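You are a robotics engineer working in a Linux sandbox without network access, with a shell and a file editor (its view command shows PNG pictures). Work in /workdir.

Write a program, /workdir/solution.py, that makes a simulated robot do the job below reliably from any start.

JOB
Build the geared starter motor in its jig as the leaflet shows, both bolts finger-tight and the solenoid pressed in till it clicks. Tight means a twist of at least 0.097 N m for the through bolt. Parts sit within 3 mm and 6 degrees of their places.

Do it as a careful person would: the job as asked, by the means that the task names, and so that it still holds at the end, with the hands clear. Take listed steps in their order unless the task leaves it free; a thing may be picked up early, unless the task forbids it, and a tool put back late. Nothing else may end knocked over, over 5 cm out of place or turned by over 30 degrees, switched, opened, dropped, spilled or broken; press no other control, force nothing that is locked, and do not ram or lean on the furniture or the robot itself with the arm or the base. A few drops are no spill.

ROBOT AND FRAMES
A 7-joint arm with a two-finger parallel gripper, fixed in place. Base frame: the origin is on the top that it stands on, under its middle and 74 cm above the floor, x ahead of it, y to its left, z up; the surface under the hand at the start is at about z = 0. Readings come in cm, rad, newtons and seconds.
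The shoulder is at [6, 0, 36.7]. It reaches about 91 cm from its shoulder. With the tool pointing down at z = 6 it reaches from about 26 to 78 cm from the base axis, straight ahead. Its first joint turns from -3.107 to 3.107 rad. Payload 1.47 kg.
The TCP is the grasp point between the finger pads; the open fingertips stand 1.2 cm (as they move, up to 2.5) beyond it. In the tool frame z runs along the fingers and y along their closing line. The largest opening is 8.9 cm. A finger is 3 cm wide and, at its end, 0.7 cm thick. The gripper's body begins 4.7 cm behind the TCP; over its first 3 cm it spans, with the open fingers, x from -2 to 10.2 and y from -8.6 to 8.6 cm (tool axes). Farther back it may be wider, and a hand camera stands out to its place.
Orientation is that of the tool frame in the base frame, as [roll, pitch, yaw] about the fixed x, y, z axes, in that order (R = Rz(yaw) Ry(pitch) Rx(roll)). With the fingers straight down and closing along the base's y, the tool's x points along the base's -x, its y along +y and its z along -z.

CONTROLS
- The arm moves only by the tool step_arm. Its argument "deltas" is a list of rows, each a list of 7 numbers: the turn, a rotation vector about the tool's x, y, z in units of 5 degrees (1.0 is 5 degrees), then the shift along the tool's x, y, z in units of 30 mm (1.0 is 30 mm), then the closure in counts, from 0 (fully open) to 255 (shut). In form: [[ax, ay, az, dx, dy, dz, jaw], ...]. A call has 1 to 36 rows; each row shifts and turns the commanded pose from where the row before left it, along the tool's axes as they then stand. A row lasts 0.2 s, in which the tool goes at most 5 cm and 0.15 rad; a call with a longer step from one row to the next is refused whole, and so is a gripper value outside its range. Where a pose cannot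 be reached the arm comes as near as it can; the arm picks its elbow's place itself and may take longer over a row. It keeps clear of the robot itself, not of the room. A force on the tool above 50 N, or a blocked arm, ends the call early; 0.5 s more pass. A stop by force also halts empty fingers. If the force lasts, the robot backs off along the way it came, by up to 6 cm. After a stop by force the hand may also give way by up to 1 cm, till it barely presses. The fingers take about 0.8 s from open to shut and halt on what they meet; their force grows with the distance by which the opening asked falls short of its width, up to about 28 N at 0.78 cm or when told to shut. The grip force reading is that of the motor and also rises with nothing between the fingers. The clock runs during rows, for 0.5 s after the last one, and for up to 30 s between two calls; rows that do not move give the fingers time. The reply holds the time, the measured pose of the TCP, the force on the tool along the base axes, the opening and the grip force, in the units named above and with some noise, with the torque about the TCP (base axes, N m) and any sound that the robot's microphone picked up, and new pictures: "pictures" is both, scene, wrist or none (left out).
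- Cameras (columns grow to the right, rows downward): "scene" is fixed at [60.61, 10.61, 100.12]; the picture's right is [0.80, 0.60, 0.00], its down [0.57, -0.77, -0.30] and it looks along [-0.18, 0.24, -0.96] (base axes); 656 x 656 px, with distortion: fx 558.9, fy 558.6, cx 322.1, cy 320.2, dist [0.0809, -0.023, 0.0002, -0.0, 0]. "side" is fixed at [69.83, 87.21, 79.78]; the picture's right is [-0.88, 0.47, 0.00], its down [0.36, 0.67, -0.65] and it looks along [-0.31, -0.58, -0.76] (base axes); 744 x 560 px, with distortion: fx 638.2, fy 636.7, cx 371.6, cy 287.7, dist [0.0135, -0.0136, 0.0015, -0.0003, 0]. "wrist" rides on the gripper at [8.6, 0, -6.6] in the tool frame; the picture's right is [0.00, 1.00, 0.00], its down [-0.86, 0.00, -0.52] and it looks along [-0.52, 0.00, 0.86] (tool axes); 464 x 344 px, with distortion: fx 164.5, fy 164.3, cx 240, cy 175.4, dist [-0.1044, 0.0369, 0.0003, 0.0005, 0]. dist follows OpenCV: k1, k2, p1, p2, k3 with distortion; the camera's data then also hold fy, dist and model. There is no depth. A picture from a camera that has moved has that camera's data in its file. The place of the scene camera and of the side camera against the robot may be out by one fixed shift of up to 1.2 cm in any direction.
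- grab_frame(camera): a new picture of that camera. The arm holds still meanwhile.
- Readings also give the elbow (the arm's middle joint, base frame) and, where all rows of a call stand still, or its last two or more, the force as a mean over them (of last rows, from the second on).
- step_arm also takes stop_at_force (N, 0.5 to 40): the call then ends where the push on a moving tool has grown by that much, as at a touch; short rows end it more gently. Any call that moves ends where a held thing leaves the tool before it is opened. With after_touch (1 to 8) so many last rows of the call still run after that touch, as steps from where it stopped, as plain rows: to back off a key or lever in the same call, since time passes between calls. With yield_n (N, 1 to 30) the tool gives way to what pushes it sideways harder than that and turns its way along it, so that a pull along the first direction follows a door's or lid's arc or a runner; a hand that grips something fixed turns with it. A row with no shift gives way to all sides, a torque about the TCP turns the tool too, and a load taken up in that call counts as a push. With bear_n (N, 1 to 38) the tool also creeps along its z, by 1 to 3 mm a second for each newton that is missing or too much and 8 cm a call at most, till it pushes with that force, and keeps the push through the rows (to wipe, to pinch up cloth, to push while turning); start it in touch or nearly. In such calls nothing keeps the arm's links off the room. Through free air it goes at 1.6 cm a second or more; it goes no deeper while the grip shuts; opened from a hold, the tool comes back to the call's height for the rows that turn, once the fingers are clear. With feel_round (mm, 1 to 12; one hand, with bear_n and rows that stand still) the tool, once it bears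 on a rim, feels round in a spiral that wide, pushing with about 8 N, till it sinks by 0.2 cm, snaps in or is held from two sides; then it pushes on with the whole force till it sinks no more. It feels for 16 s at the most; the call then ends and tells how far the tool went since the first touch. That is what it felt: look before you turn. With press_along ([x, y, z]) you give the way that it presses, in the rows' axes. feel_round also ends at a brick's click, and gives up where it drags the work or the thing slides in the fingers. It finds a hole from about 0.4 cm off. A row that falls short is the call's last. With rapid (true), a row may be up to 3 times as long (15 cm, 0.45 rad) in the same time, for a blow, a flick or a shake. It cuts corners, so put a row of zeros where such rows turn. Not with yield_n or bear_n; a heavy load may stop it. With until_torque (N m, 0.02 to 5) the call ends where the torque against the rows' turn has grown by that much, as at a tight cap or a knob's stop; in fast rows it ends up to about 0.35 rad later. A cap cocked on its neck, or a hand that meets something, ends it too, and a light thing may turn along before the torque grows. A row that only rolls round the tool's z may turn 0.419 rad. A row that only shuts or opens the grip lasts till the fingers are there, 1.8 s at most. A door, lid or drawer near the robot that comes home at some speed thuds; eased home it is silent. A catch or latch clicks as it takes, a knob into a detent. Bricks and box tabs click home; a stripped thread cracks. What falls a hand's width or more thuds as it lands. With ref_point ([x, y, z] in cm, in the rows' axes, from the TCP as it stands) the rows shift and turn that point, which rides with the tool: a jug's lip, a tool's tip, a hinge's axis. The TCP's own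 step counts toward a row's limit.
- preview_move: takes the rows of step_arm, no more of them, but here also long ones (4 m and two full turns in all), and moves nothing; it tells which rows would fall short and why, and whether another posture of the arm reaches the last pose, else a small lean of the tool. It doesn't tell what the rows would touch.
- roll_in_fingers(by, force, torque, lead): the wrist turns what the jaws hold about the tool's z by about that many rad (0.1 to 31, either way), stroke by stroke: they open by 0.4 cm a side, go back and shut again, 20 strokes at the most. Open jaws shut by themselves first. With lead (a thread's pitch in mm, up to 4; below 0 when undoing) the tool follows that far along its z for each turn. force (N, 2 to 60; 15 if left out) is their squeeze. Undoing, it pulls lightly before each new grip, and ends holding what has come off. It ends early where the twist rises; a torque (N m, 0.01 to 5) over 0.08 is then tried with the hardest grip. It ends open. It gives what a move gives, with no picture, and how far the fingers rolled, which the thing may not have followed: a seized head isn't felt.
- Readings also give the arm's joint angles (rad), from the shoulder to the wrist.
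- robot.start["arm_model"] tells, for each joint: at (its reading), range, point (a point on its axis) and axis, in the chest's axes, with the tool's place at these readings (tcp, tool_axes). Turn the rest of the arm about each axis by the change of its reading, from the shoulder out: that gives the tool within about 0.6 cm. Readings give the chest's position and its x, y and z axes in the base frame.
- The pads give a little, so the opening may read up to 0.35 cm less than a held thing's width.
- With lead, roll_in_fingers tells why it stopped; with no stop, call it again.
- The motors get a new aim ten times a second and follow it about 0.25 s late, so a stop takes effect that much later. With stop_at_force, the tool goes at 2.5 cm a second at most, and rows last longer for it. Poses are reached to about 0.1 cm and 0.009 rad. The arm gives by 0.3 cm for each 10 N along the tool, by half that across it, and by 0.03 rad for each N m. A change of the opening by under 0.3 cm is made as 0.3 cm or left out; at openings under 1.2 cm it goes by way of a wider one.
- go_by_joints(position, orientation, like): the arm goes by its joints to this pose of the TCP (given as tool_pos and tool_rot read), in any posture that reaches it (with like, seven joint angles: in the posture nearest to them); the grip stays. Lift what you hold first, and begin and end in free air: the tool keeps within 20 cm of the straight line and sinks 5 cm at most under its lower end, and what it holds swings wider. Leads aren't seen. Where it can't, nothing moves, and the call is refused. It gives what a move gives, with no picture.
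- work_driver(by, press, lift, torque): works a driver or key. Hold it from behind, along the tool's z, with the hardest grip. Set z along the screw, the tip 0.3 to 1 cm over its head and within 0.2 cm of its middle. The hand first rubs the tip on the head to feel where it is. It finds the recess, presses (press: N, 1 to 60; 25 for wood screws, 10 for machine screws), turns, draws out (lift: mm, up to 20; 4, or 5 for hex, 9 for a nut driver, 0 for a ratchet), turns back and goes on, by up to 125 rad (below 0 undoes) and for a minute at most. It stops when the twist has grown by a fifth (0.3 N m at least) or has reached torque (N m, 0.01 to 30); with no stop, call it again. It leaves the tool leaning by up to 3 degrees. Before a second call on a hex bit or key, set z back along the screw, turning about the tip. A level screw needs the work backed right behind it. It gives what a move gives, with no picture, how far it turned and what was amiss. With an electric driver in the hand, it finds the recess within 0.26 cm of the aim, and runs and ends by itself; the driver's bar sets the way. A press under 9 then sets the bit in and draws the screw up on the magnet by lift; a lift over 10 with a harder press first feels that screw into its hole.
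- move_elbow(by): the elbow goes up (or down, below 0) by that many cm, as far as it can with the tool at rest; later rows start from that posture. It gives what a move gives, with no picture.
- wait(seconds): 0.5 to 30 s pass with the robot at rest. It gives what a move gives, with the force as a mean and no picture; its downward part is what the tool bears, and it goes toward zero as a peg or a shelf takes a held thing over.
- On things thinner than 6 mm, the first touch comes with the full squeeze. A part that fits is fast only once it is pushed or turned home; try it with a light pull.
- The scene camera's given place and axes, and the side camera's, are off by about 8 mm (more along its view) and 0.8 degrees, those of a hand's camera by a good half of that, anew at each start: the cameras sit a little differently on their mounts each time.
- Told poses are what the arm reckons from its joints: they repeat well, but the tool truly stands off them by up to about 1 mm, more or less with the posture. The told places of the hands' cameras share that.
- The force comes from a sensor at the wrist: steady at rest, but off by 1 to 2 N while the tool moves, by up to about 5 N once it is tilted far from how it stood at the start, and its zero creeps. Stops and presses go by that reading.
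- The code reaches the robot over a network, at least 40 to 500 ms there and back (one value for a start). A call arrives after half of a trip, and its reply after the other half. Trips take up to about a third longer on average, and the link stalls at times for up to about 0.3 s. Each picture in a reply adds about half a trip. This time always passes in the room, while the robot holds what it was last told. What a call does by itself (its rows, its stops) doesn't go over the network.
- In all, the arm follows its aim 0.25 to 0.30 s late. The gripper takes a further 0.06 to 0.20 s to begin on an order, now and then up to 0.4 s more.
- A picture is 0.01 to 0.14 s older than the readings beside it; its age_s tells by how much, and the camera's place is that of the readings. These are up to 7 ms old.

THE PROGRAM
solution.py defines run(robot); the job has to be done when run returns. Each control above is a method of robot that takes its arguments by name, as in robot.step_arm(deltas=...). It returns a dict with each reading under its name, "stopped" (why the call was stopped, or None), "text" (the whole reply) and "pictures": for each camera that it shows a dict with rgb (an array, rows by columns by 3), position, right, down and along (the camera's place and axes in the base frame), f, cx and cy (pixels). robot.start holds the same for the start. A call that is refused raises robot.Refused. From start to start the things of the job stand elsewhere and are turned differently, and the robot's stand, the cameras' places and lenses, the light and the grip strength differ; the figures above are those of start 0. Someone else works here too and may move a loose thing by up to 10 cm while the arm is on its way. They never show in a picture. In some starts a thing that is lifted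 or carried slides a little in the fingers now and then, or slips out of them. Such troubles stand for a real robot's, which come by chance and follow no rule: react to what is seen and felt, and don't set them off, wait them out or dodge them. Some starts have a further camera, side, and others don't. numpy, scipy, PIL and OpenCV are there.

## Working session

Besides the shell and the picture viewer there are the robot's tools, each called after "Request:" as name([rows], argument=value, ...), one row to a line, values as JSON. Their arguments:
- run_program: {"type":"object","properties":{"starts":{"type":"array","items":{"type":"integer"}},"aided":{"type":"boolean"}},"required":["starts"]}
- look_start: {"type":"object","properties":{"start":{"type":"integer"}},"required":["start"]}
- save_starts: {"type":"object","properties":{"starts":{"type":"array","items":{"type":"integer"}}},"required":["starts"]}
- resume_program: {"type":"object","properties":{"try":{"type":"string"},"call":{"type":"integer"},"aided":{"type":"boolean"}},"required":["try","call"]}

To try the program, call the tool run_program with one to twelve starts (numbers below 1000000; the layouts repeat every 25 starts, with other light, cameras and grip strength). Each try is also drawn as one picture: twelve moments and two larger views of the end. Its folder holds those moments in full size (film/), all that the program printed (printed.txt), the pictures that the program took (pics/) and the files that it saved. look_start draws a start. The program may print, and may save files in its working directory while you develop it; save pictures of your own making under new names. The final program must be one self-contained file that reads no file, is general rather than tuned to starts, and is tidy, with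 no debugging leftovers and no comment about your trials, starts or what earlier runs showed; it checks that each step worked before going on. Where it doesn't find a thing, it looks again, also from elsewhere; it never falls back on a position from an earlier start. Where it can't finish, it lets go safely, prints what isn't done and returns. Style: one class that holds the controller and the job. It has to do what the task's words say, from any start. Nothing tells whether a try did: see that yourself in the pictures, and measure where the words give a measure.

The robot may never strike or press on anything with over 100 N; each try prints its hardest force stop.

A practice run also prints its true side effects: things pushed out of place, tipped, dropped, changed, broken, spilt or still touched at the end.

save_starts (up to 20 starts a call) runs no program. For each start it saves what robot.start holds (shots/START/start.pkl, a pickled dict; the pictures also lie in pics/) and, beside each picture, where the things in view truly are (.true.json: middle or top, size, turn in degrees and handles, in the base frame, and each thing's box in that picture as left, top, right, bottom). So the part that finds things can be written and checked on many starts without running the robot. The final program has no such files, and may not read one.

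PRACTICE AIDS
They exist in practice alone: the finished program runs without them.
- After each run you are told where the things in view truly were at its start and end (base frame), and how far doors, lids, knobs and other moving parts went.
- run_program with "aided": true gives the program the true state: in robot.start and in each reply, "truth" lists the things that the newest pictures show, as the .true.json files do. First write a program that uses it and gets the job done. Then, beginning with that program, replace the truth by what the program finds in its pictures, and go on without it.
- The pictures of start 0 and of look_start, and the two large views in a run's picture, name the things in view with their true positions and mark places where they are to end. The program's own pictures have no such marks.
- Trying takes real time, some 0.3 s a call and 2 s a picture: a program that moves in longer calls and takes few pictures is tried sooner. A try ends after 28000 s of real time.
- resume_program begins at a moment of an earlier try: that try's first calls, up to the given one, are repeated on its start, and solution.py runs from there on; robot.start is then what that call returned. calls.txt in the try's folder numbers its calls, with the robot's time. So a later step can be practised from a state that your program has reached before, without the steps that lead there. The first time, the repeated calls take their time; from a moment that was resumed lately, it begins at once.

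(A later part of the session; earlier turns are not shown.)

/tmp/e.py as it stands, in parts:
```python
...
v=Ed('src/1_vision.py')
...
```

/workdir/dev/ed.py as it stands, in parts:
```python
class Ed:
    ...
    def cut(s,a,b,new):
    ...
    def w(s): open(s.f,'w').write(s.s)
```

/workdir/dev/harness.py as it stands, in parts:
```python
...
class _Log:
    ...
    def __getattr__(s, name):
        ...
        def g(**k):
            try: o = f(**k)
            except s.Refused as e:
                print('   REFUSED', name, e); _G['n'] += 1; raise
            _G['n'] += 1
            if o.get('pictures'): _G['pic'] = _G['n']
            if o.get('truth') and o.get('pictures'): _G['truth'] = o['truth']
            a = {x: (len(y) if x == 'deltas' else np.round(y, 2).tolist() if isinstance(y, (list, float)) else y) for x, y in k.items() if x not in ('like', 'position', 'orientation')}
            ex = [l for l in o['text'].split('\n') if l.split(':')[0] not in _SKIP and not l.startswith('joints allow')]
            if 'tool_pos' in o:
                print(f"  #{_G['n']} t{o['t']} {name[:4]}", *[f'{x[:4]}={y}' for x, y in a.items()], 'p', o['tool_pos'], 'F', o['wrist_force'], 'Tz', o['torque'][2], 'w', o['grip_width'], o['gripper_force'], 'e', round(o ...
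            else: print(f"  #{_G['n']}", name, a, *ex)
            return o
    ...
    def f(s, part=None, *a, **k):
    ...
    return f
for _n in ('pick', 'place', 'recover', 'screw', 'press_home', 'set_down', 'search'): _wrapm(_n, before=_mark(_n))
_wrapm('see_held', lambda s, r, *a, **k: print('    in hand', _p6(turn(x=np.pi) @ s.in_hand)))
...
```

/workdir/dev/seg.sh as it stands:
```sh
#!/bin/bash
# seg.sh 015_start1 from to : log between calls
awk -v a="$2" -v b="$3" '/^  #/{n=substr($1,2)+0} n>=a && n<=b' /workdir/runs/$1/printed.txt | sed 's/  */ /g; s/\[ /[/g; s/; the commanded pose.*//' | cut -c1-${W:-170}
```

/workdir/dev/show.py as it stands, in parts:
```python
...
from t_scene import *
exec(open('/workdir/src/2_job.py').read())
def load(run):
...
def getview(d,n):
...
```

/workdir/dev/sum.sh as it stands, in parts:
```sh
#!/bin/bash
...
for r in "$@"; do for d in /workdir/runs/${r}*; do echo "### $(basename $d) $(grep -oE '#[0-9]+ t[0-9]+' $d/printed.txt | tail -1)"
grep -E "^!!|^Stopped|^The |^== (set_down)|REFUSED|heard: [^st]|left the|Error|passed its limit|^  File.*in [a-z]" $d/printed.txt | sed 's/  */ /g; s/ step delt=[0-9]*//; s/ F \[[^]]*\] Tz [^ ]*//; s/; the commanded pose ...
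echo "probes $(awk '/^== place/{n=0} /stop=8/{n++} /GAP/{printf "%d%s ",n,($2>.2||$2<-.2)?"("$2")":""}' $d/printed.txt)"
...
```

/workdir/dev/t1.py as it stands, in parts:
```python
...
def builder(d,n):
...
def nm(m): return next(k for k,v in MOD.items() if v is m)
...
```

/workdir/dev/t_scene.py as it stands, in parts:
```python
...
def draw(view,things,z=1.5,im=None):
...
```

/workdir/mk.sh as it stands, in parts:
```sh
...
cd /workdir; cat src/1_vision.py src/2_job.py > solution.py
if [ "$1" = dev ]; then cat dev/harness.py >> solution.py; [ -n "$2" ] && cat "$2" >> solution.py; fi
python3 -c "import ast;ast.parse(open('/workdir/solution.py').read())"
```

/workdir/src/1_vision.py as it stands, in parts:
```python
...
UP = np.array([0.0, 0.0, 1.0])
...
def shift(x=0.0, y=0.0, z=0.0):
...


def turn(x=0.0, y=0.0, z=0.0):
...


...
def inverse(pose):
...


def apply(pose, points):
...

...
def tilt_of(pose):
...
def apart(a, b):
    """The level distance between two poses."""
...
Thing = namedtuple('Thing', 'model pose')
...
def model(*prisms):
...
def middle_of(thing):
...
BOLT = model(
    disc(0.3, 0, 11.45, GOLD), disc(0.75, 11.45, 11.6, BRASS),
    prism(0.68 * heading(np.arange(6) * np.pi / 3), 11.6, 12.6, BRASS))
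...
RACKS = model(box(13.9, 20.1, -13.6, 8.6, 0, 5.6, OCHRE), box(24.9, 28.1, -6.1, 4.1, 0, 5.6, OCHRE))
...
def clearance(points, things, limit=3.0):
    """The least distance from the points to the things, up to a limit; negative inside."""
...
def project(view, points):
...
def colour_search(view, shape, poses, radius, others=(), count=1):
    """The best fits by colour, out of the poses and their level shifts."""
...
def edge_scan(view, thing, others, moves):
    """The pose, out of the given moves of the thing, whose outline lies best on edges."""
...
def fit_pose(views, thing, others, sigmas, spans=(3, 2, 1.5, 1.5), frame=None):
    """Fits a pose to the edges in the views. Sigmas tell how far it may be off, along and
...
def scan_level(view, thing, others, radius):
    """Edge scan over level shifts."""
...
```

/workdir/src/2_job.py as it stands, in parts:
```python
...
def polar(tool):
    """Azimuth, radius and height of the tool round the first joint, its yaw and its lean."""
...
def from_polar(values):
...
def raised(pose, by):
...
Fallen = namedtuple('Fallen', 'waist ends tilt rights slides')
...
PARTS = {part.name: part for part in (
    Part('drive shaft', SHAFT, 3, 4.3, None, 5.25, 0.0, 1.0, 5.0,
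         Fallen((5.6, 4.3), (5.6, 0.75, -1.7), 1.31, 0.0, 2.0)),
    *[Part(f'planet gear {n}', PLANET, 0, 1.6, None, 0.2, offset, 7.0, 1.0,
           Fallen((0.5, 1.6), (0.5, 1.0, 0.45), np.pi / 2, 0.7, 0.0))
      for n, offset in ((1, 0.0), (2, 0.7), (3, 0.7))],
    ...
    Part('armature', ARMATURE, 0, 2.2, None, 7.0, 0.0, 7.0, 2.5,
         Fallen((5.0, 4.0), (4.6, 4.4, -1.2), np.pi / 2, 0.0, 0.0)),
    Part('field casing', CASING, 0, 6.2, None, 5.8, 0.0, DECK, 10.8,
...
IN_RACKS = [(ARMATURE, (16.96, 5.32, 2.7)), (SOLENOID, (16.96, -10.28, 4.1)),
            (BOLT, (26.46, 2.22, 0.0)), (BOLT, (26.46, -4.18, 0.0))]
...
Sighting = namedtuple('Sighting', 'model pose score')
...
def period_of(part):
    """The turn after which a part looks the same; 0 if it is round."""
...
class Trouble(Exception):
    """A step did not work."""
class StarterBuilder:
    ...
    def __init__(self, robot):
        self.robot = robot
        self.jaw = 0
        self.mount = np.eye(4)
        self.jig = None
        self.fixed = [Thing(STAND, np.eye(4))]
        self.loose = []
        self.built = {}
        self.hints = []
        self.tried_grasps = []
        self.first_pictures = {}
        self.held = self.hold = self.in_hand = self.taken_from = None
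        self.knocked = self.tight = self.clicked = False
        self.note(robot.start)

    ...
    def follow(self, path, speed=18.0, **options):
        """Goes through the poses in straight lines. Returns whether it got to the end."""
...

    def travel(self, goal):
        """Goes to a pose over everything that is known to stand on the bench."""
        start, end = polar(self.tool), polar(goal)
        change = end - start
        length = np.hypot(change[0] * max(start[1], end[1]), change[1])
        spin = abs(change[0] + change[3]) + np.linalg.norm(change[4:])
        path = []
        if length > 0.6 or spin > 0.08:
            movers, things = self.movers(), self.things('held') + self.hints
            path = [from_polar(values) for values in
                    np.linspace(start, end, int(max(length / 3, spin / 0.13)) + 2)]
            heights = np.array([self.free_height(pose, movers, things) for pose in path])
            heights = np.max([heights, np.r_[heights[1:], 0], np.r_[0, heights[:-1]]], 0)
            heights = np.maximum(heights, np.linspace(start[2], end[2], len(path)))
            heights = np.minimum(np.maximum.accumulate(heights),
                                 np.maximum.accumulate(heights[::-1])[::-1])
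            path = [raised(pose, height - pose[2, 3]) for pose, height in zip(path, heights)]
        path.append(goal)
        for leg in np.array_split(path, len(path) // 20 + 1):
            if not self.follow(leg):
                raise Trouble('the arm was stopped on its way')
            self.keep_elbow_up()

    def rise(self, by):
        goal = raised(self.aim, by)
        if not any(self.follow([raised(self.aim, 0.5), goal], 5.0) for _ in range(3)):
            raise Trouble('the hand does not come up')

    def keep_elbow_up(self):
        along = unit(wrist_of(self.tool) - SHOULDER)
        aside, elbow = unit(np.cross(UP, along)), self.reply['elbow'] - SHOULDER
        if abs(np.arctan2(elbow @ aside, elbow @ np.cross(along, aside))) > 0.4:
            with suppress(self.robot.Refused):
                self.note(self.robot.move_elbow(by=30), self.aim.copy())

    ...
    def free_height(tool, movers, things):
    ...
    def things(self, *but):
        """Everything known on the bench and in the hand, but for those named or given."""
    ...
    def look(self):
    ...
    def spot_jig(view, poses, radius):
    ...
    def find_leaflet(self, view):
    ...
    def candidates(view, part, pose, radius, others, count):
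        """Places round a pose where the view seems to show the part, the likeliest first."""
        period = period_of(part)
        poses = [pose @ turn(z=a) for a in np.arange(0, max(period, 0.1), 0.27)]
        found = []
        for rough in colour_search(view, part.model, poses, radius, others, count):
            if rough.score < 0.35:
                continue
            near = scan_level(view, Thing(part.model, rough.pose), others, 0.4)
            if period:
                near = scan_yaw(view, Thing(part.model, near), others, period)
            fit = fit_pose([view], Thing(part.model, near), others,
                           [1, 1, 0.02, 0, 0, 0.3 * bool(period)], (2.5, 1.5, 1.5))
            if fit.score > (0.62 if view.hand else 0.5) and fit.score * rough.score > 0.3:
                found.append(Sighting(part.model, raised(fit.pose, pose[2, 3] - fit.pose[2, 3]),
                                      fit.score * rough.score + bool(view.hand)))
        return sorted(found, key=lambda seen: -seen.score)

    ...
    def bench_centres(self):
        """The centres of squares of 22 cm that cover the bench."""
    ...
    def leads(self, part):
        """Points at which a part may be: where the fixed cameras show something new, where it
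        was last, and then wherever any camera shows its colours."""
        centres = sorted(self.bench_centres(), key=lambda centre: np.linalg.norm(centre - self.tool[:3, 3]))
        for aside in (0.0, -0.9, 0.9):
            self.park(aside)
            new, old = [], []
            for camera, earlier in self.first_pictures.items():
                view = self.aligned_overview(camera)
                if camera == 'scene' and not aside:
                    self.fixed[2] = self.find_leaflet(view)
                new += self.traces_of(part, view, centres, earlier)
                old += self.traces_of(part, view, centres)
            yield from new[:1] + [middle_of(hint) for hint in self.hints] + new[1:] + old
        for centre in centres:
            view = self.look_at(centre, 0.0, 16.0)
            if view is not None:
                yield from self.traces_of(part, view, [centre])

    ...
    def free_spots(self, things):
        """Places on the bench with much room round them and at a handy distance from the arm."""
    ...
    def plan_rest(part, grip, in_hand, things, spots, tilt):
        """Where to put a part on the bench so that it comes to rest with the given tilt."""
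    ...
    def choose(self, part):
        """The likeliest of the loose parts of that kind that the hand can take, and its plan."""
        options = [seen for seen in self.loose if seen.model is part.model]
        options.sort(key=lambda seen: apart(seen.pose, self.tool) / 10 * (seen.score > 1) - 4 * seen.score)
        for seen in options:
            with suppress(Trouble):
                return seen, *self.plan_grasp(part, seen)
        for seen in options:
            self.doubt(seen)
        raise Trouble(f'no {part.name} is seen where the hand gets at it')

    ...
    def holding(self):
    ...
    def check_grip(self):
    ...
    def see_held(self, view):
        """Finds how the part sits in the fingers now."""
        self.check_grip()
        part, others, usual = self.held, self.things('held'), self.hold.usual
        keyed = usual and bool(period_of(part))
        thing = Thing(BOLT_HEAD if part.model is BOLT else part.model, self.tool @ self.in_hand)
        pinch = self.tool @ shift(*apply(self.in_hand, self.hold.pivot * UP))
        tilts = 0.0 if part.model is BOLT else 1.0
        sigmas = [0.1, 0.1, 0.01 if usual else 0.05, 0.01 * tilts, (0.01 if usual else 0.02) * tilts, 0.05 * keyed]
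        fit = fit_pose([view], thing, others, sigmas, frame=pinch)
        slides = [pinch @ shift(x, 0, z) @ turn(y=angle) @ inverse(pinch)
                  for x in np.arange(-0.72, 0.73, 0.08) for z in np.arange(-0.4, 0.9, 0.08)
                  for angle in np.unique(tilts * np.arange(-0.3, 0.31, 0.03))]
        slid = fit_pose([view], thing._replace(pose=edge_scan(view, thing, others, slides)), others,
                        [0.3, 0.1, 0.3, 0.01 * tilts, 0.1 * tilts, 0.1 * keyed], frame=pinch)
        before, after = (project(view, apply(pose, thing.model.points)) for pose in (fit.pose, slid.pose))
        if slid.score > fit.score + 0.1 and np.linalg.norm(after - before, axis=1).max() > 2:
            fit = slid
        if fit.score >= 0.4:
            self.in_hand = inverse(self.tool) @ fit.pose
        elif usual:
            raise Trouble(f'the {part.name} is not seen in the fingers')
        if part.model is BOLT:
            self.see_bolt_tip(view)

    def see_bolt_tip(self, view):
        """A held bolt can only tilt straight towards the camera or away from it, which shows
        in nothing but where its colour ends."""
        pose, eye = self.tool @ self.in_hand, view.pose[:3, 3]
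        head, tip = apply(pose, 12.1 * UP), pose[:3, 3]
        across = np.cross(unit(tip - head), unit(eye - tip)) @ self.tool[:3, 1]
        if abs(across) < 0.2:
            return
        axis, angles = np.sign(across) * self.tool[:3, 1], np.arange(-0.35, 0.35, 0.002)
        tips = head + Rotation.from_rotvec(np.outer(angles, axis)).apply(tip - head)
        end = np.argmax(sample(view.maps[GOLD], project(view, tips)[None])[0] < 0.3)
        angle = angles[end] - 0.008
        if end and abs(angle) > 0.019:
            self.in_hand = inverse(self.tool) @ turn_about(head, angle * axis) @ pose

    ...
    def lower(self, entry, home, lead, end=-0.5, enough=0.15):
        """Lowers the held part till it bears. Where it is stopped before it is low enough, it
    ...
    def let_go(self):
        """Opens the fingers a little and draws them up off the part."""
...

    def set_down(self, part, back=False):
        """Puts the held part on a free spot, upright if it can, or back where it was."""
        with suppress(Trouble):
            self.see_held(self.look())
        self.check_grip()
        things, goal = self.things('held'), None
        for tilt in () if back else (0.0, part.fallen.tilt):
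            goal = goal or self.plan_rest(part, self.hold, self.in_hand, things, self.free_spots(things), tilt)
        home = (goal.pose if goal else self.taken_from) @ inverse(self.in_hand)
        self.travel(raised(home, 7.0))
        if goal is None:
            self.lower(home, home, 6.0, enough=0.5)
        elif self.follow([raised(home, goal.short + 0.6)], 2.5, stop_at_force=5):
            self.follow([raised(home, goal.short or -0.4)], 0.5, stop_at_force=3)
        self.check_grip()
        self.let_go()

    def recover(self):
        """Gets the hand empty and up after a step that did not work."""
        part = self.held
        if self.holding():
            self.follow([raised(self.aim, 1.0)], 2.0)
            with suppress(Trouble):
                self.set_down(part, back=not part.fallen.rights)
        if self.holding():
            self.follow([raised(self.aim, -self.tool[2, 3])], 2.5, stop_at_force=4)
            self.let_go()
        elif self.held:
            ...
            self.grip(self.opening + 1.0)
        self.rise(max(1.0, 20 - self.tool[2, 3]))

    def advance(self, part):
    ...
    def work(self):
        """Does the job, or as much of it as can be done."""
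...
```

```bash
cd /workdir && grep -h "out of reach" runs/021*/printed.txt | grep -o "(row.*" | sed 's/[0-9]\+/N/g' | sort | uniq -c; grep -E "^LOOSE" runs/021_start3/printed.txt | cut -c1-900; sed -n 160,166p runs/021_start3/calls.txt | cut -c1-200; dev/seg.sh 021_start4 257 265 | cut -c1-200; dev/seg.sh 021_start6 495 500 | cut -c1-200;  dev/seg.sh 021_start6 636 638 | cut -c1-200
```

```text
     15 (row N: the arm would meet the robot's body; short by N.N cm and N.N rad)
LOOSE + [('armature', 14.7, -19.0, 2.7, 0.0, 0.0, 89.8, 0.9), ('solenoid', 30.3, -19.1, 4.1, 0.0, 0.0, 89.8, 0.9), ('through bolt', 17.9, -9.5, 0.0, 0.0, 0.0, 89.8, 0.9), ('through bolt', 24.3, -9.5, 0.0, 0.0, 0.0, 89.8, 0.9), ('end cover', 17.1, -69.9, 0.0, 0.0, 0.0, 161.7, 0.77), ('brush plate', 34.4, -53.4, 0.0, 0.0, 0.0, 115.5, 0.78), ('gear shield', 30.7, -68.4, 0.0, 0.0, 0.0, -0.5, 0.91), ('ring gear', 35.1, -40.4, 0.0, 0.0, 0.0, -0.5, 0.82), ('drive shaft', 27.8, -25.8, 0.0, 0.0, 0.0, 162.1, 0.67), ('planet gear', 16.4, -25.4, 0.0, 0.0, 0.0, -0.5, 0.92), ('planet gear', 38.3, -62.7, 0.0, 0.0, 0.0, -0.5, 0.92), ('planet gear', 34.5, -30.0, 0.0, 0.0, 0.0, -0.5, 0.89)] - []
160 326.6 s grab_frame
161 329.8 s grab_frame
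162 335.3 s step_arm
163 336.2 s move_elbow
164 338.9 s step_arm
165 339.6 s step_arm
166 340.4 s step_arm
 #257 t628.5 step delt=6 stop=5 p [22.4, 2.23, 14.54] F [-0.2, 0.0, 1.0] Tz 0.01 w 3.0 0.1 e 64
 #258 t629.6 step delt=1 pict=wrist p [22.42, 2.23, 14.56] F [-0.2, -0.1, 0.8] Tz 0.01 w 3.0 0.2 e 64
 fit through bolt 0.77 [22.86 2.33 -0.01 0. 0. 133.88] d [0. -0.01 -0.01] truth [22.8, 2.3, 6.3] foot 0.0 yaw 135.0 tilt 0
 #259 t631.5 step delt=2 p [22.41, 2.23, 14.55] F [-0.1, 0.0, 1.1] Tz 0.0 w 1.2 27.9 e 64
 #260 t632.6 step delt=1 pict=wrist p [22.41, 2.23, 14.55] F [-0.2, 0.0, 0.9] Tz 0.01 w 1.2 27.4 e 64
 fit through bolt 0.76 [22.87 2.3 -0.01 -0.21 0.09 134.91] d [0.01 -0.02 -0. ] truth [22.8, 2.3, 6.3] foot 0.0 yaw 135.0 tilt 0
 #261 t635.1 step delt=7 p [22.33, 2.22, 20.54] F [0.2, -0.5, 0.7] Tz -0.02 w 1.2 28.1 e 60
== place through bolt 1 after call 261
 #262 t638.8 step delt=13 p [39.76, -11.99, 33.26] F [0.0, 0.0, 0.1] Tz 0.01 w 1.2 27.3 e 66
 #263 t639.9 step delt=1 pict=wrist p [39.75, -11.96, 33.27] F [0.1, -0.1, 0.2] Tz 0.0 w 1.2 28.0 e 66
 fit through bolt 0.33 [40.28 -12.06 18.71 0.1 -0.12 105.02] d [0.02 0.02 -0. ] truth [40.2, -12.0, 25.0] foot 18.7 yaw 105.0 tilt 0
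 fit through bolt 0.47 [39.55 -11.87 18.14 0.15 -0.13 105.27] d [-0.04 0.02 0.01] truth [40.2, -12.0, 25.0] foot 18.7 yaw 105.0 tilt 0
!! TROUBLE in see_held 263 : the through bolt 1 is not seen in the fingers
Trying again, as the through bolt 1 is not seen in the fingers.
== recover after call 263
 #264 t641.6 step delt=3 p [39.7, -11.93, 34.24] F [0.2, -0.5, -0.1] Tz -0.01 w 1.2 28.5 e 66
== set_down through bolt 1 after call 264
 #265 t642.8 step delt=1 pict=wrist p [39.71, -11.93, 34.23] F [0.1, -0.3, -0.3] Tz -0.01 w 1.2 27.2 e 66
 fit through bolt 0.33 [40.23 -12.03 19.67 0.11 -0.12 104.98] d [0.01 0.02 -0. ] truth [40.2, -12.0, 26.0] foot 19.7 yaw 105.0 tilt 0
 fit through bolt 0.56 [39.69 -11.89 19.26 0.14 -0.12 105.12] d [-0.06 0.02 -0.02] truth [40.2, -12.0, 26.0] foot 19.7 yaw 105.0 tilt 0
!! TROUBLE in see_held 265 : the through bolt 1 is not seen in the fingers
 #495 t1440.4 step delt=13 p [29.94, 32.98, 32.87] F [0.3, 0.1, -0.8] Tz 0.0 w 1.2 28.3 e 66
 #496 t1441.4 step delt=1 pict=wrist p [29.94, 33.01, 32.88] F [0.5, 0.0, -0.9] Tz 0.0 w 1.2 28.1 e 66
 fit through bolt 0.00 [29.92 33.05 18.66 -0.18 -0.06 74.75] d [0. 0. 0.] truth [29.9, 33.0, 25.0] foot 18.7 yaw 75.0 tilt 0
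 fit through bolt 0.44 [29.71 32.29 19.07 -0.18 -0.06 74.7 ] d [-0.02 -0.07 0.01] truth [29.9, 33.0, 25.0] foot 18.7 yaw 75.0 tilt 0
 in hand [0.21 -0.02 -13.78 -0.31 -4.37 -0.14]
 fit jig 0.88 [30. 29.07 0.02 0. 0. 89.79] d [-0.02 0.03 -0.02] 
 fit end cover 0.93 [30.02 29.14 14.51 -0.18 -0.11 89.85] d [0.02 0.07 -0.01] truth [30.1, 29.1, 16.1] foot 14.5 yaw -90.0 tilt 0
 SEEN end cover [0.07 -0.02 14.49 -0.11 0.18 0.06] 0.93
 #497 t1443.6 step delt=5 p [30.39, 33.85, 32.39] F [0.6, 0.1, -1.1] Tz 0.0 w 1.2 27.8 e 66
 #498 t1444.6 step delt=1 pict=wrist p [30.38, 33.84, 32.4] F [0.5, 0.1, -1.1] Tz 0.0 w 1.2 28.0 e 66
!! SLID through bolt 1 call 498 [0.25 0.07 0.43] tilt 4 0
 fit through bolt 0.00 [29.95 33.16 18.64 0.06 -0.16 59.73] d [0. 0. 0.] truth [30.1, 33.3, 24.5] foot 18.2 yaw 60.0 tilt 4
 fit through bolt 0.31 [30.37 33.8 18.15 0.02 -0.21 58.84] d [0.08 0.05 0.04] truth [30.1, 33.3, 24.5] foot 18.2 yaw 60.0 tilt 4
!! TROUBLE in see_held 498 : the through bolt 1 is not seen in the fingers
Trying again, as the through bolt 1 is not seen in the fingers.
== recover after call 498
 #499 t1446.1 step delt=3 p [30.4, 33.83, 33.44] F [0.2, -0.1, -1.1] Tz -0.01 w 1.2 27.8 e 66
== set_down through bolt 1 after call 499
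 #500 t1447.1 step delt=1 pict=wrist p [30.4, 33.83, 33.41] F [0.4, -0.1, -1.0] Tz -0.01 w 1.2 28.2 e 66
!! SLID through bolt 1 call 500 [0.24 0.05 0.44] tilt 4 0
 fit through bolt 0.00 [29.98 33.16 19.65 0.11 -0.19 59.73] d [0. 0. 0.] truth [30.1, 33.3, 25.5] foot 19.2 yaw 60.0 tilt 4
 fit through bolt 0.25 [30.34 33.75 19.09 0.09 -0.22 59.2 ] d [0.07 0.07 0.04] truth [30.1, 33.3, 25.5] foot 19.2 yaw 60.0 tilt 4
!! TROUBLE in see_held 500 : the through bolt 1 is not seen in the fingers
 #636 t1768.4 step delt=12 p [30.1, 32.89, 32.87] F [0.5, 0.0, -1.0] Tz 0.0 w 1.2 28.1 e 66
 #637 t1769.4 step delt=1 pict=wrist p [30.11, 32.92, 32.87] F [0.5, 0.0, -1.1] Tz 0.0 w 1.2 27.1 e 66
 fit through bolt 0.00 [30.05 33.03 18.61 0.27 0.13 74.88] d [0. 0. 0.] truth [30.1, 32.9, 24.9] foot 18.6 yaw 75.0 tilt 1
 fit through bolt 0.31 [29.84 32.27 19.04 0.27 0.13 74.86] d [-0.03 -0.06 0.03] truth [30.1, 32.9, 24.9] foot 18.6 yaw 75.0 tilt 1
!! TROUBLE in see_held 637 : the through bolt 1 is not seen in the fingers
Trying again, as the through bolt 1 is not seen in the fingers.
== recover after call 637
 #638 t1770.9 step delt=3 p [30.15, 32.95, 33.87] F [0.2, 0.0, -1.1] Tz -0.02 w 1.2 28.1 e 67
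== set_down through bolt 1 after call 638
```

```bash
cd /workdir/dev && Z=5 C=3 CROP=200,140,280,220 python3 show.py 021_start4 263 021_start6 498 577 637 761 830
```

```text
(no output)
```

View /workdir/dev/a.png

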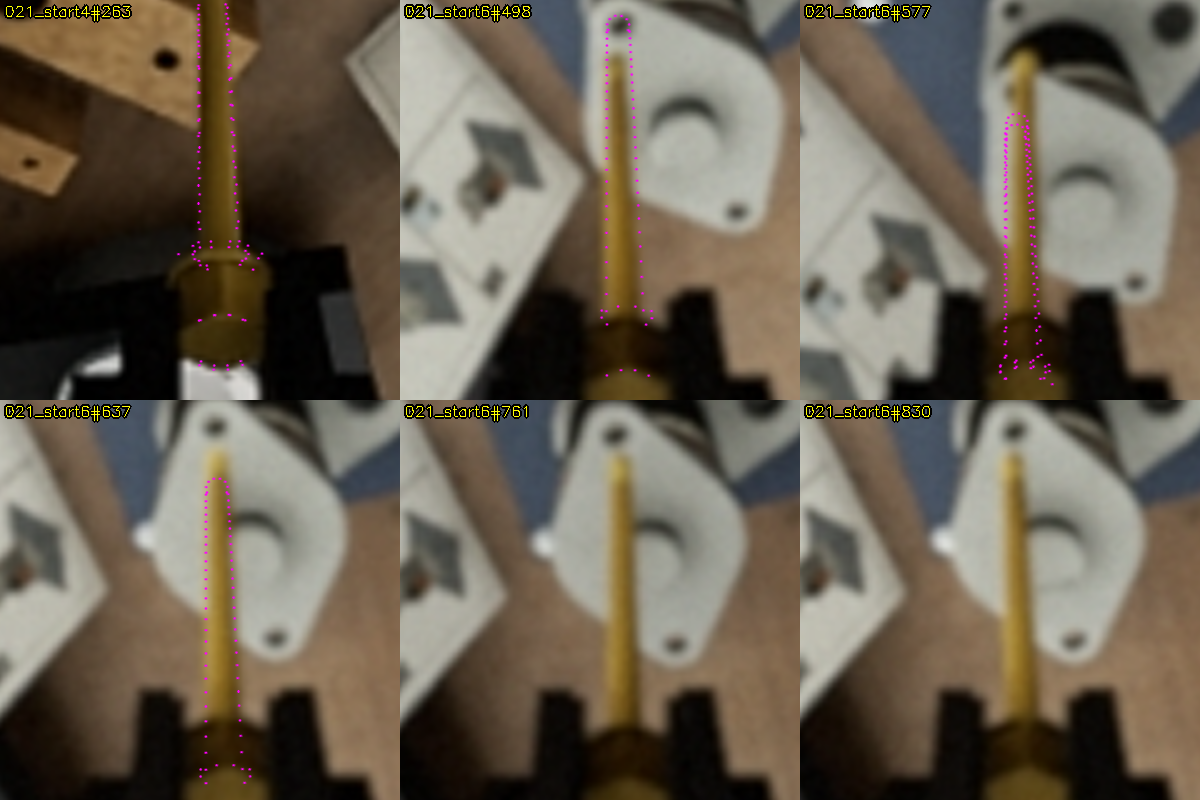

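```bash
cd /workdir && ls runs/021_start9/film | tail -4; python3 - <<'E'
import cv2,glob,numpy as np
ims=[]
for s in (3,9):
    fs=sorted(glob.glob(f'/workdir/runs/021_start{s}/film/*'))
    im=cv2.imread(f'/workdir/runs/021_start{s}/film.png');print(im.shape)
    h=im.shape[0];ims.append(im[int(h*.56):])
im=np.vstack(ims);cv2.imwrite('/workdir/dev/a.png',cv2.resize(im,None,fx=1100/im.shape[1],fy=1100/im.shape[1],interpolation=cv2.INTER_AREA))
E
grep -h "'joints'\|tool_axes" runs/020_start3/printed.txt | cut -c1-1200
```

```text
08_484s.png
09_598s.png
10_637s.png
11_684s.png
(1000, 1280, 3)
(1000, 1280, 3)
{'at': [-0.96028, -0.16563, 0.44052, 2.10399, 0.07645, 1.18874, 2.58815], 'range': [[-3.05433, 3.05433], [-2.02458, 2.05949], [-3.05433, 3.05433], [-0.05236, 3.15905], [-3.05433, 3.05433], [-1.65806, 3.10669], [-3.05433, 3.05433]], 'point': [[6.0, 0.0, 0.0], [6.0, 0.0, 0.0], [3.23, 3.96, 28.9], [7.75, 1.4, 29.69], [37.54, -16.32, 24.08], [37.54, -16.32, 24.08], [44.01, -20.31, 14.38]], 'axis': [[0.0, 0.0, 1.0], [0.8194, 0.5732, 0.0], [-0.0945, 0.135, 0.9863], [0.5001, 0.8631, -0.0703], [0.7893, -0.4877, -0.373], [0.5259, 0.8506, 0.0006], [0.0001, 0.0007, -1.0]], 'slides': [False, False, False, False, False, False, False], 'tcp': [44.01, -20.3, -0.6], 'tool_axes': [[-1.0, 0.0004, -0.0001], [0.0004, 1.0, 0.0007], [0.0001, 0.0007, -1.0]]}
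```

View /workdir/dev/a.png

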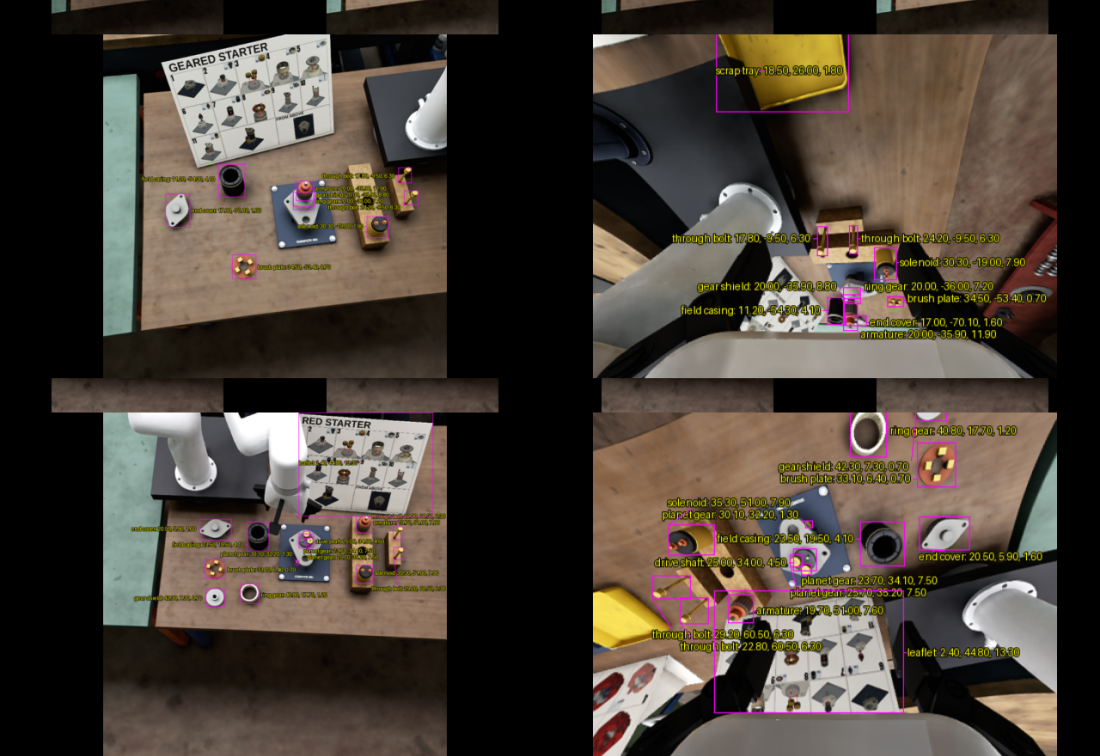

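```bash
cd /workdir && dev/seg.sh 021_start6 186 189 | cut -c1-190; dev/seg.sh 021_start6 206 209 | grep "#" | cut -c1-190;  dev/seg.sh 021_start6 248 251 | grep "#"| cut -c1-190; dev/seg.sh 021_start6 270 274 | grep "#"| cut -c1-190; echo; dev/seg.sh 021_start9 150 157 | cut -c1-190; cd dev; cat > x.py <<'E'
from t1 import *
d=load('021_start3');ns=[n for n in d['pics'] if not d['pics'][n]['wrist']];print(ns)
n=ns[3];b=builder(d,ns[4]);b.built={};v=getview(d,n);s=b.spot_jig(v,[b.jig],5);v=v._replace(pose=b.jig@inverse(s)@v.pose)
P=PARTS['field casing'];print(inverse(b.jig)@b.fixed[2].pose)
for o in ([],b.things()):
  for r in colour_search(v,P.model,[shift(11.2,-54.3)],5,o,1):
    near=scan_level(v,Thing(P.model,r.pose),o,.4);f=fit_pose([v],Thing(P.model,near),o,[1,1,.02,0,0,0],(2.5,1.5,1.5));print(r.score,r.pose[:3,3],f.score,f.pose[:3,3],clearance(f.pose[:3,3][None]+.4*UP,o))
E
python3 x.py
```

```text
 #186 t445.4 step delt=14 stop=5 p [24.85, 38.97, 5.42] F [-0.4, 0.2, 0.3] Tz -0.02 w 5.95 0.1 e 57
 #187 t446.4 step delt=1 pict=wrist p [24.85, 38.97, 5.43] F [-0.4, 0.2, 0.3] Tz -0.02 w 5.95 0.0 e 57
 fit armature 0.53 [20.35 41. 2.19 12.86 91.04 -9.49] d [0. 0.02 -0.02] truth [25.1, 40.3, 2.0] foot -0.7 yaw 82.0 tilt 90
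 #188 t448.9 step delt=2 p [24.88, 38.98, 5.62] F [-0.5, -2.4, 7.4] Tz 0.0 w 4.0 27.2 e 57
 #189 t449.9 step delt=1 pict=wrist p [24.88, 38.99, 5.62] F [-0.5, -2.4, 7.4] Tz 0.01 w 4.0 27.6 e 57
!! TROUBLE in pick 189 : the fingers did not close on the armature
Trying again, as the fingers did not close on the armature.
== recover after call 189
 #206 t511.1 step delt=14 stop=5 p [24.48, 38.82, 5.7] F [0.3, 0.1, -0.5] Tz -0.01 w 6.08 0.0 e 60
 #207 t512.1 step delt=1 pict=wrist p [24.48, 38.8, 5.71] F [0.3, 0.1, -0.5] Tz -0.01 w 6.08 0.1 e 60
 #208 t514.4 step delt=2 p [24.55, 39.09, 6.06] F [0.6, 0.5, 7.5] Tz -0.02 w 3.72 27.1 e 60
 #209 t515.3 step delt=1 pict=wrist p [24.55, 39.09, 6.06] F [0.5, 0.3, 7.3] Tz -0.02 w 3.72 27.9 e 60
 #248 t642.5 step delt=14 stop=5 p [23.37, 40.58, 5.54] F [-0.1, -0.2, -0.5] Tz -0.01 w 6.01 0.0 e 60
 #249 t643.5 step delt=1 pict=wrist p [23.35, 40.6, 5.56] F [0.3, 0.1, -0.5] Tz -0.01 w 6.01 0.1 e 60
 #250 t645.2 step delt=2 p [23.42, 40.78, 5.99] F [0.7, -3.1, 8.7] Tz -0.04 w 3.72 23.6 e 60
 #251 t646.2 step delt=1 pict=wrist p [23.41, 40.78, 5.99] F [0.8, -1.2, 7.1] Tz -0.01 w 3.72 27.9 e 60
 #270 t711.3 step delt=13 stop=5 p [22.58, 40.08, 5.53] F [-0.4, 0.1, 0.2] Tz -0.02 w 6.01 0.0 e 57
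 #271 t712.2 step delt=1 pict=wrist p [22.57, 40.07, 5.55] F [-0.3, 0.1, 0.1] Tz -0.02 w 6.01 0.1 e 57
 #272 t714.5 step delt=2 p [22.68, 40.08, 5.64] F [2.1, -0.7, 2.3] Tz -0.03 w 4.36 27.4 e 57
 #273 t715.5 step delt=1 pict=wrist p [22.68, 40.08, 5.64] F [2.1, -0.9, 2.1] Tz -0.01 w 4.36 27.4 e 57
 #274 t717.8 step delt=7 p [22.57, 40.09, 11.58] F [-0.4, 0.3, -4.6] Tz -0.04 w 4.36 27.3 e 62

 #150 t408.0 step delt=20 stop=5 p [14.56, 44.86, 2.65] F [-0.2, 0.0, 0.1] Tz -0.01 w 3.28 0.0 e 58
 #151 t408.8 step delt=1 pict=wrist p [14.54, 44.85, 2.66] F [-0.2, -0.2, 0.1] Tz -0.02 w 3.28 0.1 e 58
 fit planet gear 0.88 [13.28 44.74 0.01 -0. -0. -144.94] d [-0.01 -0.01 0.01] truth [13.3, 44.7, 0.5] foot 0.0 yaw 83.0 tilt 180
 fit planet gear 0.94 [13.3 44.74 0.01 -0. -0. -144.94] d [-0. -0. 0.01] truth [13.3, 44.7, 0.5] foot 0.0 yaw 83.0 tilt 180
 #152 t410.5 step delt=2 p [14.54, 44.85, 2.66] F [-0.3, 0.0, 0.1] Tz -0.02 w 1.6 27.8 e 58
 #153 t411.3 step delt=1 pict=wrist p [14.54, 44.85, 2.66] F [-0.3, 0.0, 0.0] Tz -0.02 w 1.6 28.1 e 58
 fit planet gear 0.91 [13.29 44.77 0.01 -0.11 0.06 -144.94] d [-0. -0. 0.] truth [13.3, 44.8, 0.5] foot 0.0 yaw 81.0 tilt 180
 #154 t413.5 step delt=7 p [14.54, 44.84, 8.69] F [-0.1, 0.2, -0.2] Tz -0.03 w 1.6 28.2 e 61
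== set_down planet gear 2 after call 154
 #155 t414.4 step delt=1 pict=wrist p [14.56, 44.84, 8.65] F [0.1, 0.0, -0.3] Tz -0.03 w 1.6 28.3 e 61
 fit planet gear 0.89 [13.27 44.77 6.01 -0.14 0.15 -144.94] d [-0.04 0.01 0.01] truth [13.2, 44.8, 6.5] foot 6.0 yaw 81.0 tilt 180
 fit planet gear 0.93 [13.19 44.76 5.96 -0.21 1.21 -144.94] d [-0.02 0.01 -0.04] truth [13.2, 44.8, 6.5] foot 6.0 yaw 81.0 tilt 180
 in hand [-1.3 0.01 -2.64 -0.04 0.28 -148.44]
 #156 t419.5 step delt=20 p [43.01, 34.0, 9.62] F [-0.4, 0.2, 0.0] Tz -0.01 w 1.56 27.3 e 60
 #157 t423.1 step delt=13 stop=5 p [43.06, 33.97, 3.42] F [-0.1, -0.3, 0.3] Tz -0.02 w 0.0 22.4 e 56 stopped in row 13
!! TROUBLE in set_down 157 : the planet gear 2 has slipped
Trying again, as the planet gear 2 has slipped.
== recover after call 157
[2, 6, 7, 8, 127, 128, 160, 161]
[[ 0.99 -0.07  0.13 -7.41]
 [ 0.15  0.45 -0.88 18.51]
 [ 0.    0.89  0.45 -0.02]
 [ 0.    0.    0.    1.  ]]
0.731242299079895 [ 11.55 -54.12   0.  ] 0.9247787610619469 [ 11.29 -54.27  -0.  ] 3.0
0.731242299079895 [ 11.55 -54.12   0.  ] 0.9247787610619469 [ 11.29 -54.27  -0.  ] 3.0
```

```bash
cd /workdir/dev; cat > x.py <<'E'
from t1 import *
d=load('021_start3')
n=8;b=builder(d,n);v=getview(d,n);s=b.spot_jig(v,[b.jig],5);v=v._replace(pose=b.jig@inverse(s)@v.pose)
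b.fixed[1:]=[Thing(RACKS,b.jig),b.find_leaflet(v)];b.loose = [Sighting(shape, b.jig @ shift(*place), 0.9) for shape, place in IN_RACKS]
P=PARTS['field casing'];o=b.things()
for c in b.bench_centres():
 if abs(c[:2]-(11.2,-54.3)).max()<14:
  for r in colour_search(v,P.model,[shift(*c[:2])],11.5,o,3):
    near=scan_level(v,Thing(P.model,r.pose),o,.4);f=fit_pose([v],Thing(P.model,near),o,[1,1,.02,0,0,0],(2.5,1.5,1.5));print(c,r.score,r.pose[:3,3],f.score,f.pose[:3,3])
E
python3 x.py; Z=2.2 C=2 CROP=120,60,360,260 python3 show.py 021_start6 187 207
```

```text
[ -1.53 -56.21   0.  ] 0.2935775816440582 [  2.76 -45.95   0.  ] 0.2445414847161572 [  3.04 -45.9    0.  ]
[ -1.53 -56.21   0.  ] 0.2760063707828522 [  9.85 -52.85   0.  ] 0.2925764192139738 [  9.87 -52.89   0.  ]
[ -1.53 -56.21   0.  ] 0.258053719997406 [ -1.53 -46.89   0.  ] 0.18556701030927836 [ -1.21 -47.38  -0.  ]
[ 20.47 -56.21   0.  ] 0.6553688049316406 [ 12.83 -52.3    0.  ] 0.4890829694323144 [ 12.27 -52.41  -0.  ]
[ 20.47 -56.21   0.  ] 0.25472894310951233 [ 17.42 -51.12   0.  ] 0.13839285714285715 [ 17.22 -50.84   0.  ]
[ 20.47 -56.21   0.  ] 0.16547593474388123 [  9.1  -53.49   0.  ] 0.2599118942731278 [  9.45 -53.05  -0.  ]
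```

View /workdir/dev/a.png

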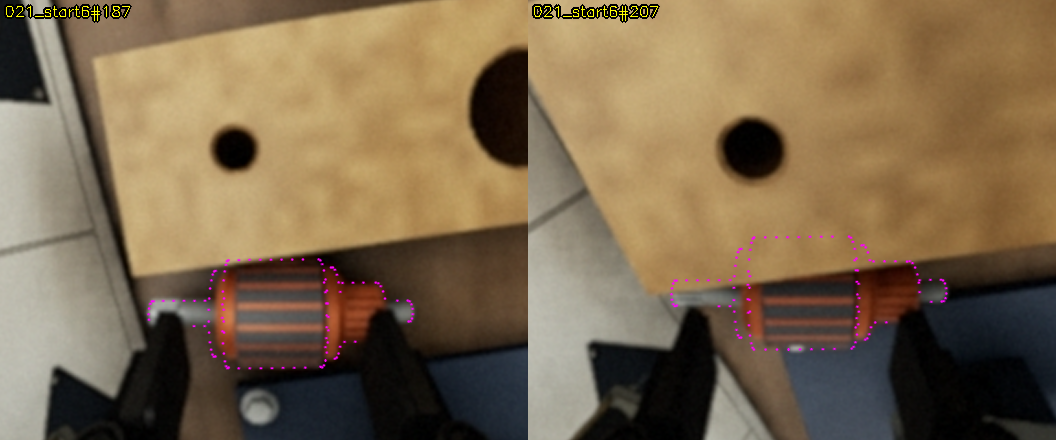

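```bash
cd /workdir/dev; cat > x.py <<'E'
from t1 import *
np.set_printoptions(precision=2,suppress=True)
d=load('021_start9')
n=148;b=builder(d,n);v=getview(d,n)
for k in (20,47,109,145): print((inverse(b.jig)@builder(d,min(m for m in d['pics'] if m>=k)).fixed[2].pose)[:2,[0,3]].ravel())
print([(nm(s.model),apply(inverse(b.jig),s.pose[:3,3]),round(s.score,2),round(tilt_of(s.pose),2)) for s in b.loose])
cv2.imwrite('a.png',draw(v,b.things(),1.6))
E
python3 x.py
```

```text
[ 1.    9.94 -0.03 13.49]
[ 1.   10.16 -0.05 13.  ]
[ 1.   10.16 -0.05 13.  ]
[ 1.   10.17 -0.05 12.99]
[('armature', array([16.98,  5.38,  2.71]), 0.9, np.float64(0.0)), ('solenoid', array([ 17.03, -10.22,   4.11]), 0.9, np.float64(0.0)), ('through bolt', array([26.49,  2.31,  0.01]), 0.9, np.float64(0.0)), ('through bolt', array([26.51, -4.09,  0.01]), 0.9, np.float64(0.0)), ('end cover', array([-27.96,   4.33,   0.01]), 0.75, np.float64(0.0)), ('ring gear', array([-16.15, -15.86,   0.01]), 0.82, np.float64(0.0)), ('gear shield', array([-26.65, -17.22,   0.01]), 1.84, np.float64(0.0)), ('brush plate', array([-27.5 ,  -8.13,   0.01]), 1.75, np.float64(0.0)), ('planet gear', array([-1.98, -5.22,  3.37]), 3.0, np.float64(0.96)), ('field casing', array([-14.43,   1.48,   0.01]), 1.6, np.float64(0.0)), ('planet gear', array([10.81, 11.73,  0.01]), 3.0, np.float64(0.0))]
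```

View /workdir/dev/a.png

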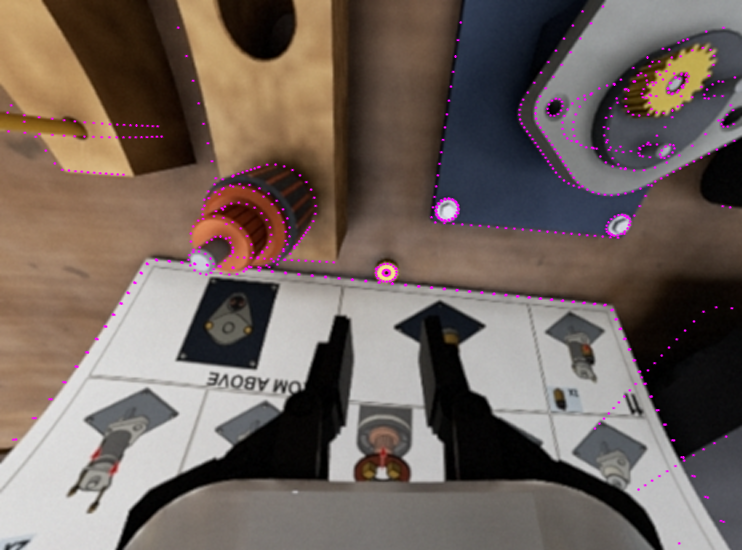

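```bash
cd /workdir && PYTHONPATH=dev python3 - <<'E'
from ed import Ed
e=Ed('src/2_job.py')
e.cut('''    def travel(self, goal):''','''    def rise(self, by):''','''    def route(self, goal):
        """Poses that lead over everything known to stand on the bench, up to over the goal."""
        start, end = polar(self.tool), polar(goal)
        change = end - start
        length = np.hypot(change[0] * max(start[1], end[1]), change[1])
        spin = abs(change[0] + change[3]) + np.linalg.norm(change[4:])
        if length < 0.6 and spin < 0.08:
            return []
        movers, things = self.movers(), self.things('held') + self.hints
        path = [from_polar(values) for values in
                np.linspace(start, end, int(max(length / 3, spin / 0.13)) + 2)]
        heights = np.array([self.free_height(pose, movers, things) for pose in path])
        heights = np.max([heights, np.r_[heights[1:], 0], np.r_[0, heights[:-1]]], 0)
        heights = np.maximum(heights, np.linspace(start[2], end[2], len(path)))
        heights = np.minimum(np.maximum.accumulate(heights), np.maximum.accumulate(heights[::-1])[::-1])
        return [raised(pose, height - pose[2, 3]) for pose, height in zip(path, heights)]

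    def travel(self, goal, tries=2):
        """Goes to a pose. Where the arm gets in its own way, it reaches out and lifts its elbow."""
        path = self.route(goal) + [goal]
        for leg in np.array_split(path, len(path) // (10 * tries) + 1):
            if self.follow(leg):
                self.keep_elbow_up()
                continue
            if not self.reply['stopped']:
                angle, _, height, *turns = polar(self.tool)
                self.follow(self.route(from_polar([angle, 44, height + 2, *turns])))
                self.keep_elbow_up(0.0)
                if tries > 1:
                    return self.travel(goal, tries - 1)
            raise Trouble('the arm was stopped on its way')

''')
e.r("    def keep_elbow_up(self):","    def keep_elbow_up(self, slack=0.4):").r("elbow @ np.cross(along, aside))) > 0.4:","elbow @ np.cross(along, aside))) > slack:")
e.r('''                    self.jaw = 0
                    self.travel(pose)
                    return self.look()
        return None''','''                    self.jaw = 0
                    with suppress(Trouble):
                        self.travel(pose)
                        return self.look()
                    return None
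        return None''')
e.r('''            if rough.score < 0.35:
                continue
''','''            if rough.score < 0.35:
                continue
            if apart(rough.pose, pose) > 3:
                rough = colour_search(view, part.model, [rough.pose], 3, others)[0]
''')
e.r('''        """Points at which a part may be: where the fixed cameras show something new, where it
        was last, and then wherever any camera shows its colours."""
''','''        """Points at which a part may be: where it was last, where the fixed cameras show
        something new, and then wherever any camera shows its colours."""
        hints = [middle_of(hint) for hint in self.hints]
        yield from (point for point in hints if np.linalg.norm((point - self.tool[:3, 3])[:2]) < 7)
''')
e.r("            yield from new[:1] + [middle_of(hint) for hint in self.hints] + new[1:] + old\n","            yield from new[:1] + hints + old[:1] + new[1:] + old[1:]\n")
e.r("Fallen((5.0, 4.0), (4.6, 4.4, -1.2)","Fallen((5.0, 4.0), (5.45, 6.1, -0.58)")
e.cut('''        part, others, usual = self.held, self.things('held'), self.hold.usual''','''    def see_bolt_tip''','''        part, others, usual = self.held, self.things('held'), self.hold.usual
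        if part.model is BOLT:
            return self.see_bolt_tip(view)
        keyed, thing = usual and bool(period_of(part)), Thing(part.model, self.tool @ self.in_hand)
        pinch = self.tool @ shift(*apply(self.in_hand, self.hold.pivot * UP))
        sigmas = [0.1, 0.1, 0.01, 0.01, 0.01, 0.05 * keyed] if usual else [0.1, 0.1, 0.05, 0.01, 0.02, 0]
        fit = fit_pose([view], thing, others, sigmas, frame=pinch)
        slides = [pinch @ shift(x, 0, z) @ turn(y=angle) @ inverse(pinch)
                  for x in np.arange(-0.72, 0.73, 0.08) for z in np.arange(-0.4, 0.9, 0.08)
                  for angle in np.arange(-0.3, 0.31, 0.03)]
        slid = fit_pose([view], thing._replace(pose=edge_scan(view, thing, others, slides)), others,
                        [0.3, 0.1, 0.3, 0.01, 0.1, 0.1 * keyed], frame=pinch)
        before, after = (project(view, apply(pose, thing.model.points)) for pose in (fit.pose, slid.pose))
        if slid.score > fit.score + 0.1 and np.linalg.norm(after - before, axis=1).max() > 2:
            fit = slid
        if fit.score >= 0.4:
            self.in_hand = inverse(self.tool) @ fit.pose
        elif usual:
            raise Trouble(f'the {part.name} is not seen in the fingers')

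''')
e.cut('''    def set_down(self, part, back=False):''','''        if self.holding():
            self.follow([raised(self.aim, -self.tool[2, 3])]''','''    def set_down(self, part):
        """Puts the held part on a free spot, upright if it can."""
        with suppress(Trouble):
            self.see_held(self.look())
        self.check_grip()
        things, goal = self.things('held'), None
        for tilt in (0.0, part.fallen.tilt):
            goal = goal or self.plan_rest(part, self.hold, self.in_hand, things, self.free_spots(things), tilt)
        if goal is None:
            raise Trouble(f'there is no room for the {part.name}')
        home = goal.pose @ inverse(self.in_hand)
        self.travel(raised(home, 7.0))
        if self.follow([raised(home, goal.short + 0.6)], 2.5, stop_at_force=5):
            self.follow([raised(home, goal.short or -0.4)], 0.5, stop_at_force=3)
        self.check_grip()
        self.let_go()

    def put_back(self, part):
        home = self.taken_from @ inverse(self.in_hand)
        self.travel(raised(home, 7.0))
        if self.lower(home, home, 6.0, enough=0.8) > 0.8:
            raise Trouble(f'the {part.name} does not go back')
        self.let_go()

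    def recover(self):
        """Gets the hand empty and up after a step that did not work."""
        part, ways = self.held, [self.put_back, self.set_down]
        for put_away in ways[::-1] if part and part.fallen.rights else ways:
            if self.holding():
                self.follow([raised(self.aim, 1.0)], 2.0)
                with suppress(Trouble):
                    put_away(part)
''')
e.r('''        self.rise(max(1.0, 20 - self.tool[2, 3]))
''','''        with suppress(Trouble):
            self.rise(max(1.0, 20 - self.tool[2, 3]))
''')
e.w()
Ed('dev/harness.py').r("'set_down', 'search'","'set_down', 'put_back', 'search'").r("'e', round(o['elbow'][2]), *[","'e', round(o['elbow'][2]), *[o['joint angles']] * ('short by' in o['text']), *[").w()
E
sed -i 's/== (set_down)/== (set_down|put_back)|short by/' dev/sum.sh; cat dev/ed.py; grep -n "def rise" -B3 -A3 src/2_job.py; grep -n "def see_bolt_tip" -B3 -A2 src/2_job.py; grep -n "def recover" -A22 src/2_job.py
```

```text
class Ed:
    def __init__(s,f): s.f='/workdir/'+f; s.s=open(s.f).read()
    def r(s,a,b,n=1):
        assert s.s.count(a)==n or (n==0 and a in s.s),(s.s.count(a),a); s.s=s.s.replace(a,b); return s
    def cut(s,a,b,new):
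        assert s.s.count(a)==1,(s.s.count(a),a); i=s.s.index(a); j=s.s.index(b,i+len(a)); s.s=s.s[:i]+new+s.s[j:]; return s
    def w(s): open(s.f,'w').write(s.s)
308-                    return self.travel(goal, tries - 1)
309-            raise Trouble('the arm was stopped on its way')
310-
311:    def rise(self, by):
312-        goal = raised(self.aim, by)
313-        if not any(self.follow([raised(self.aim, 0.5), goal], 5.0) for _ in range(3)):
314-            raise Trouble('the hand does not come up')
881-        elif usual:
882-            raise Trouble(f'the {part.name} is not seen in the fingers')
883-
884:    def see_bolt_tip(self, view):
885-        """A held bolt can only tilt straight towards the camera or away from it, which shows
886-        in nothing but where its colour ends."""
1006:    def recover(self):
1007-        """Gets the hand empty and up after a step that did not work."""
1008-        part, ways = self.held, [self.put_back, self.set_down]
1009-        for put_away in ways[::-1] if part and part.fallen.rights else ways:
1010-            if self.holding():
1011-                self.follow([raised(self.aim, 1.0)], 2.0)
1012-                with suppress(Trouble):
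1013-                    put_away(part)
1014-        if self.holding():
1015-            self.follow([raised(self.aim, -self.tool[2, 3])], 2.5, stop_at_force=4)
1016-            self.let_go()
1017-        elif self.held:
1018-            self.hints = [Thing(part.model, pose) for pose in (self.taken_from, self.jig @ self.seat_of(part))]
1019-            self.held, self.knocked = None, apart(self.tool, self.jig) < 15
1020-        if self.jaw == 255:
1021-            self.grip(self.opening + 1.0)
1022-        with suppress(Trouble):
1023-            self.rise(max(1.0, 20 - self.tool[2, 3]))
1024-
1025-    def advance(self, part):
1026-        """Takes the next step towards having the part in the jig. Returns False if it is lost."""
1027-        if self.missing(part) > 0:
1028-            return self.search(part)
```

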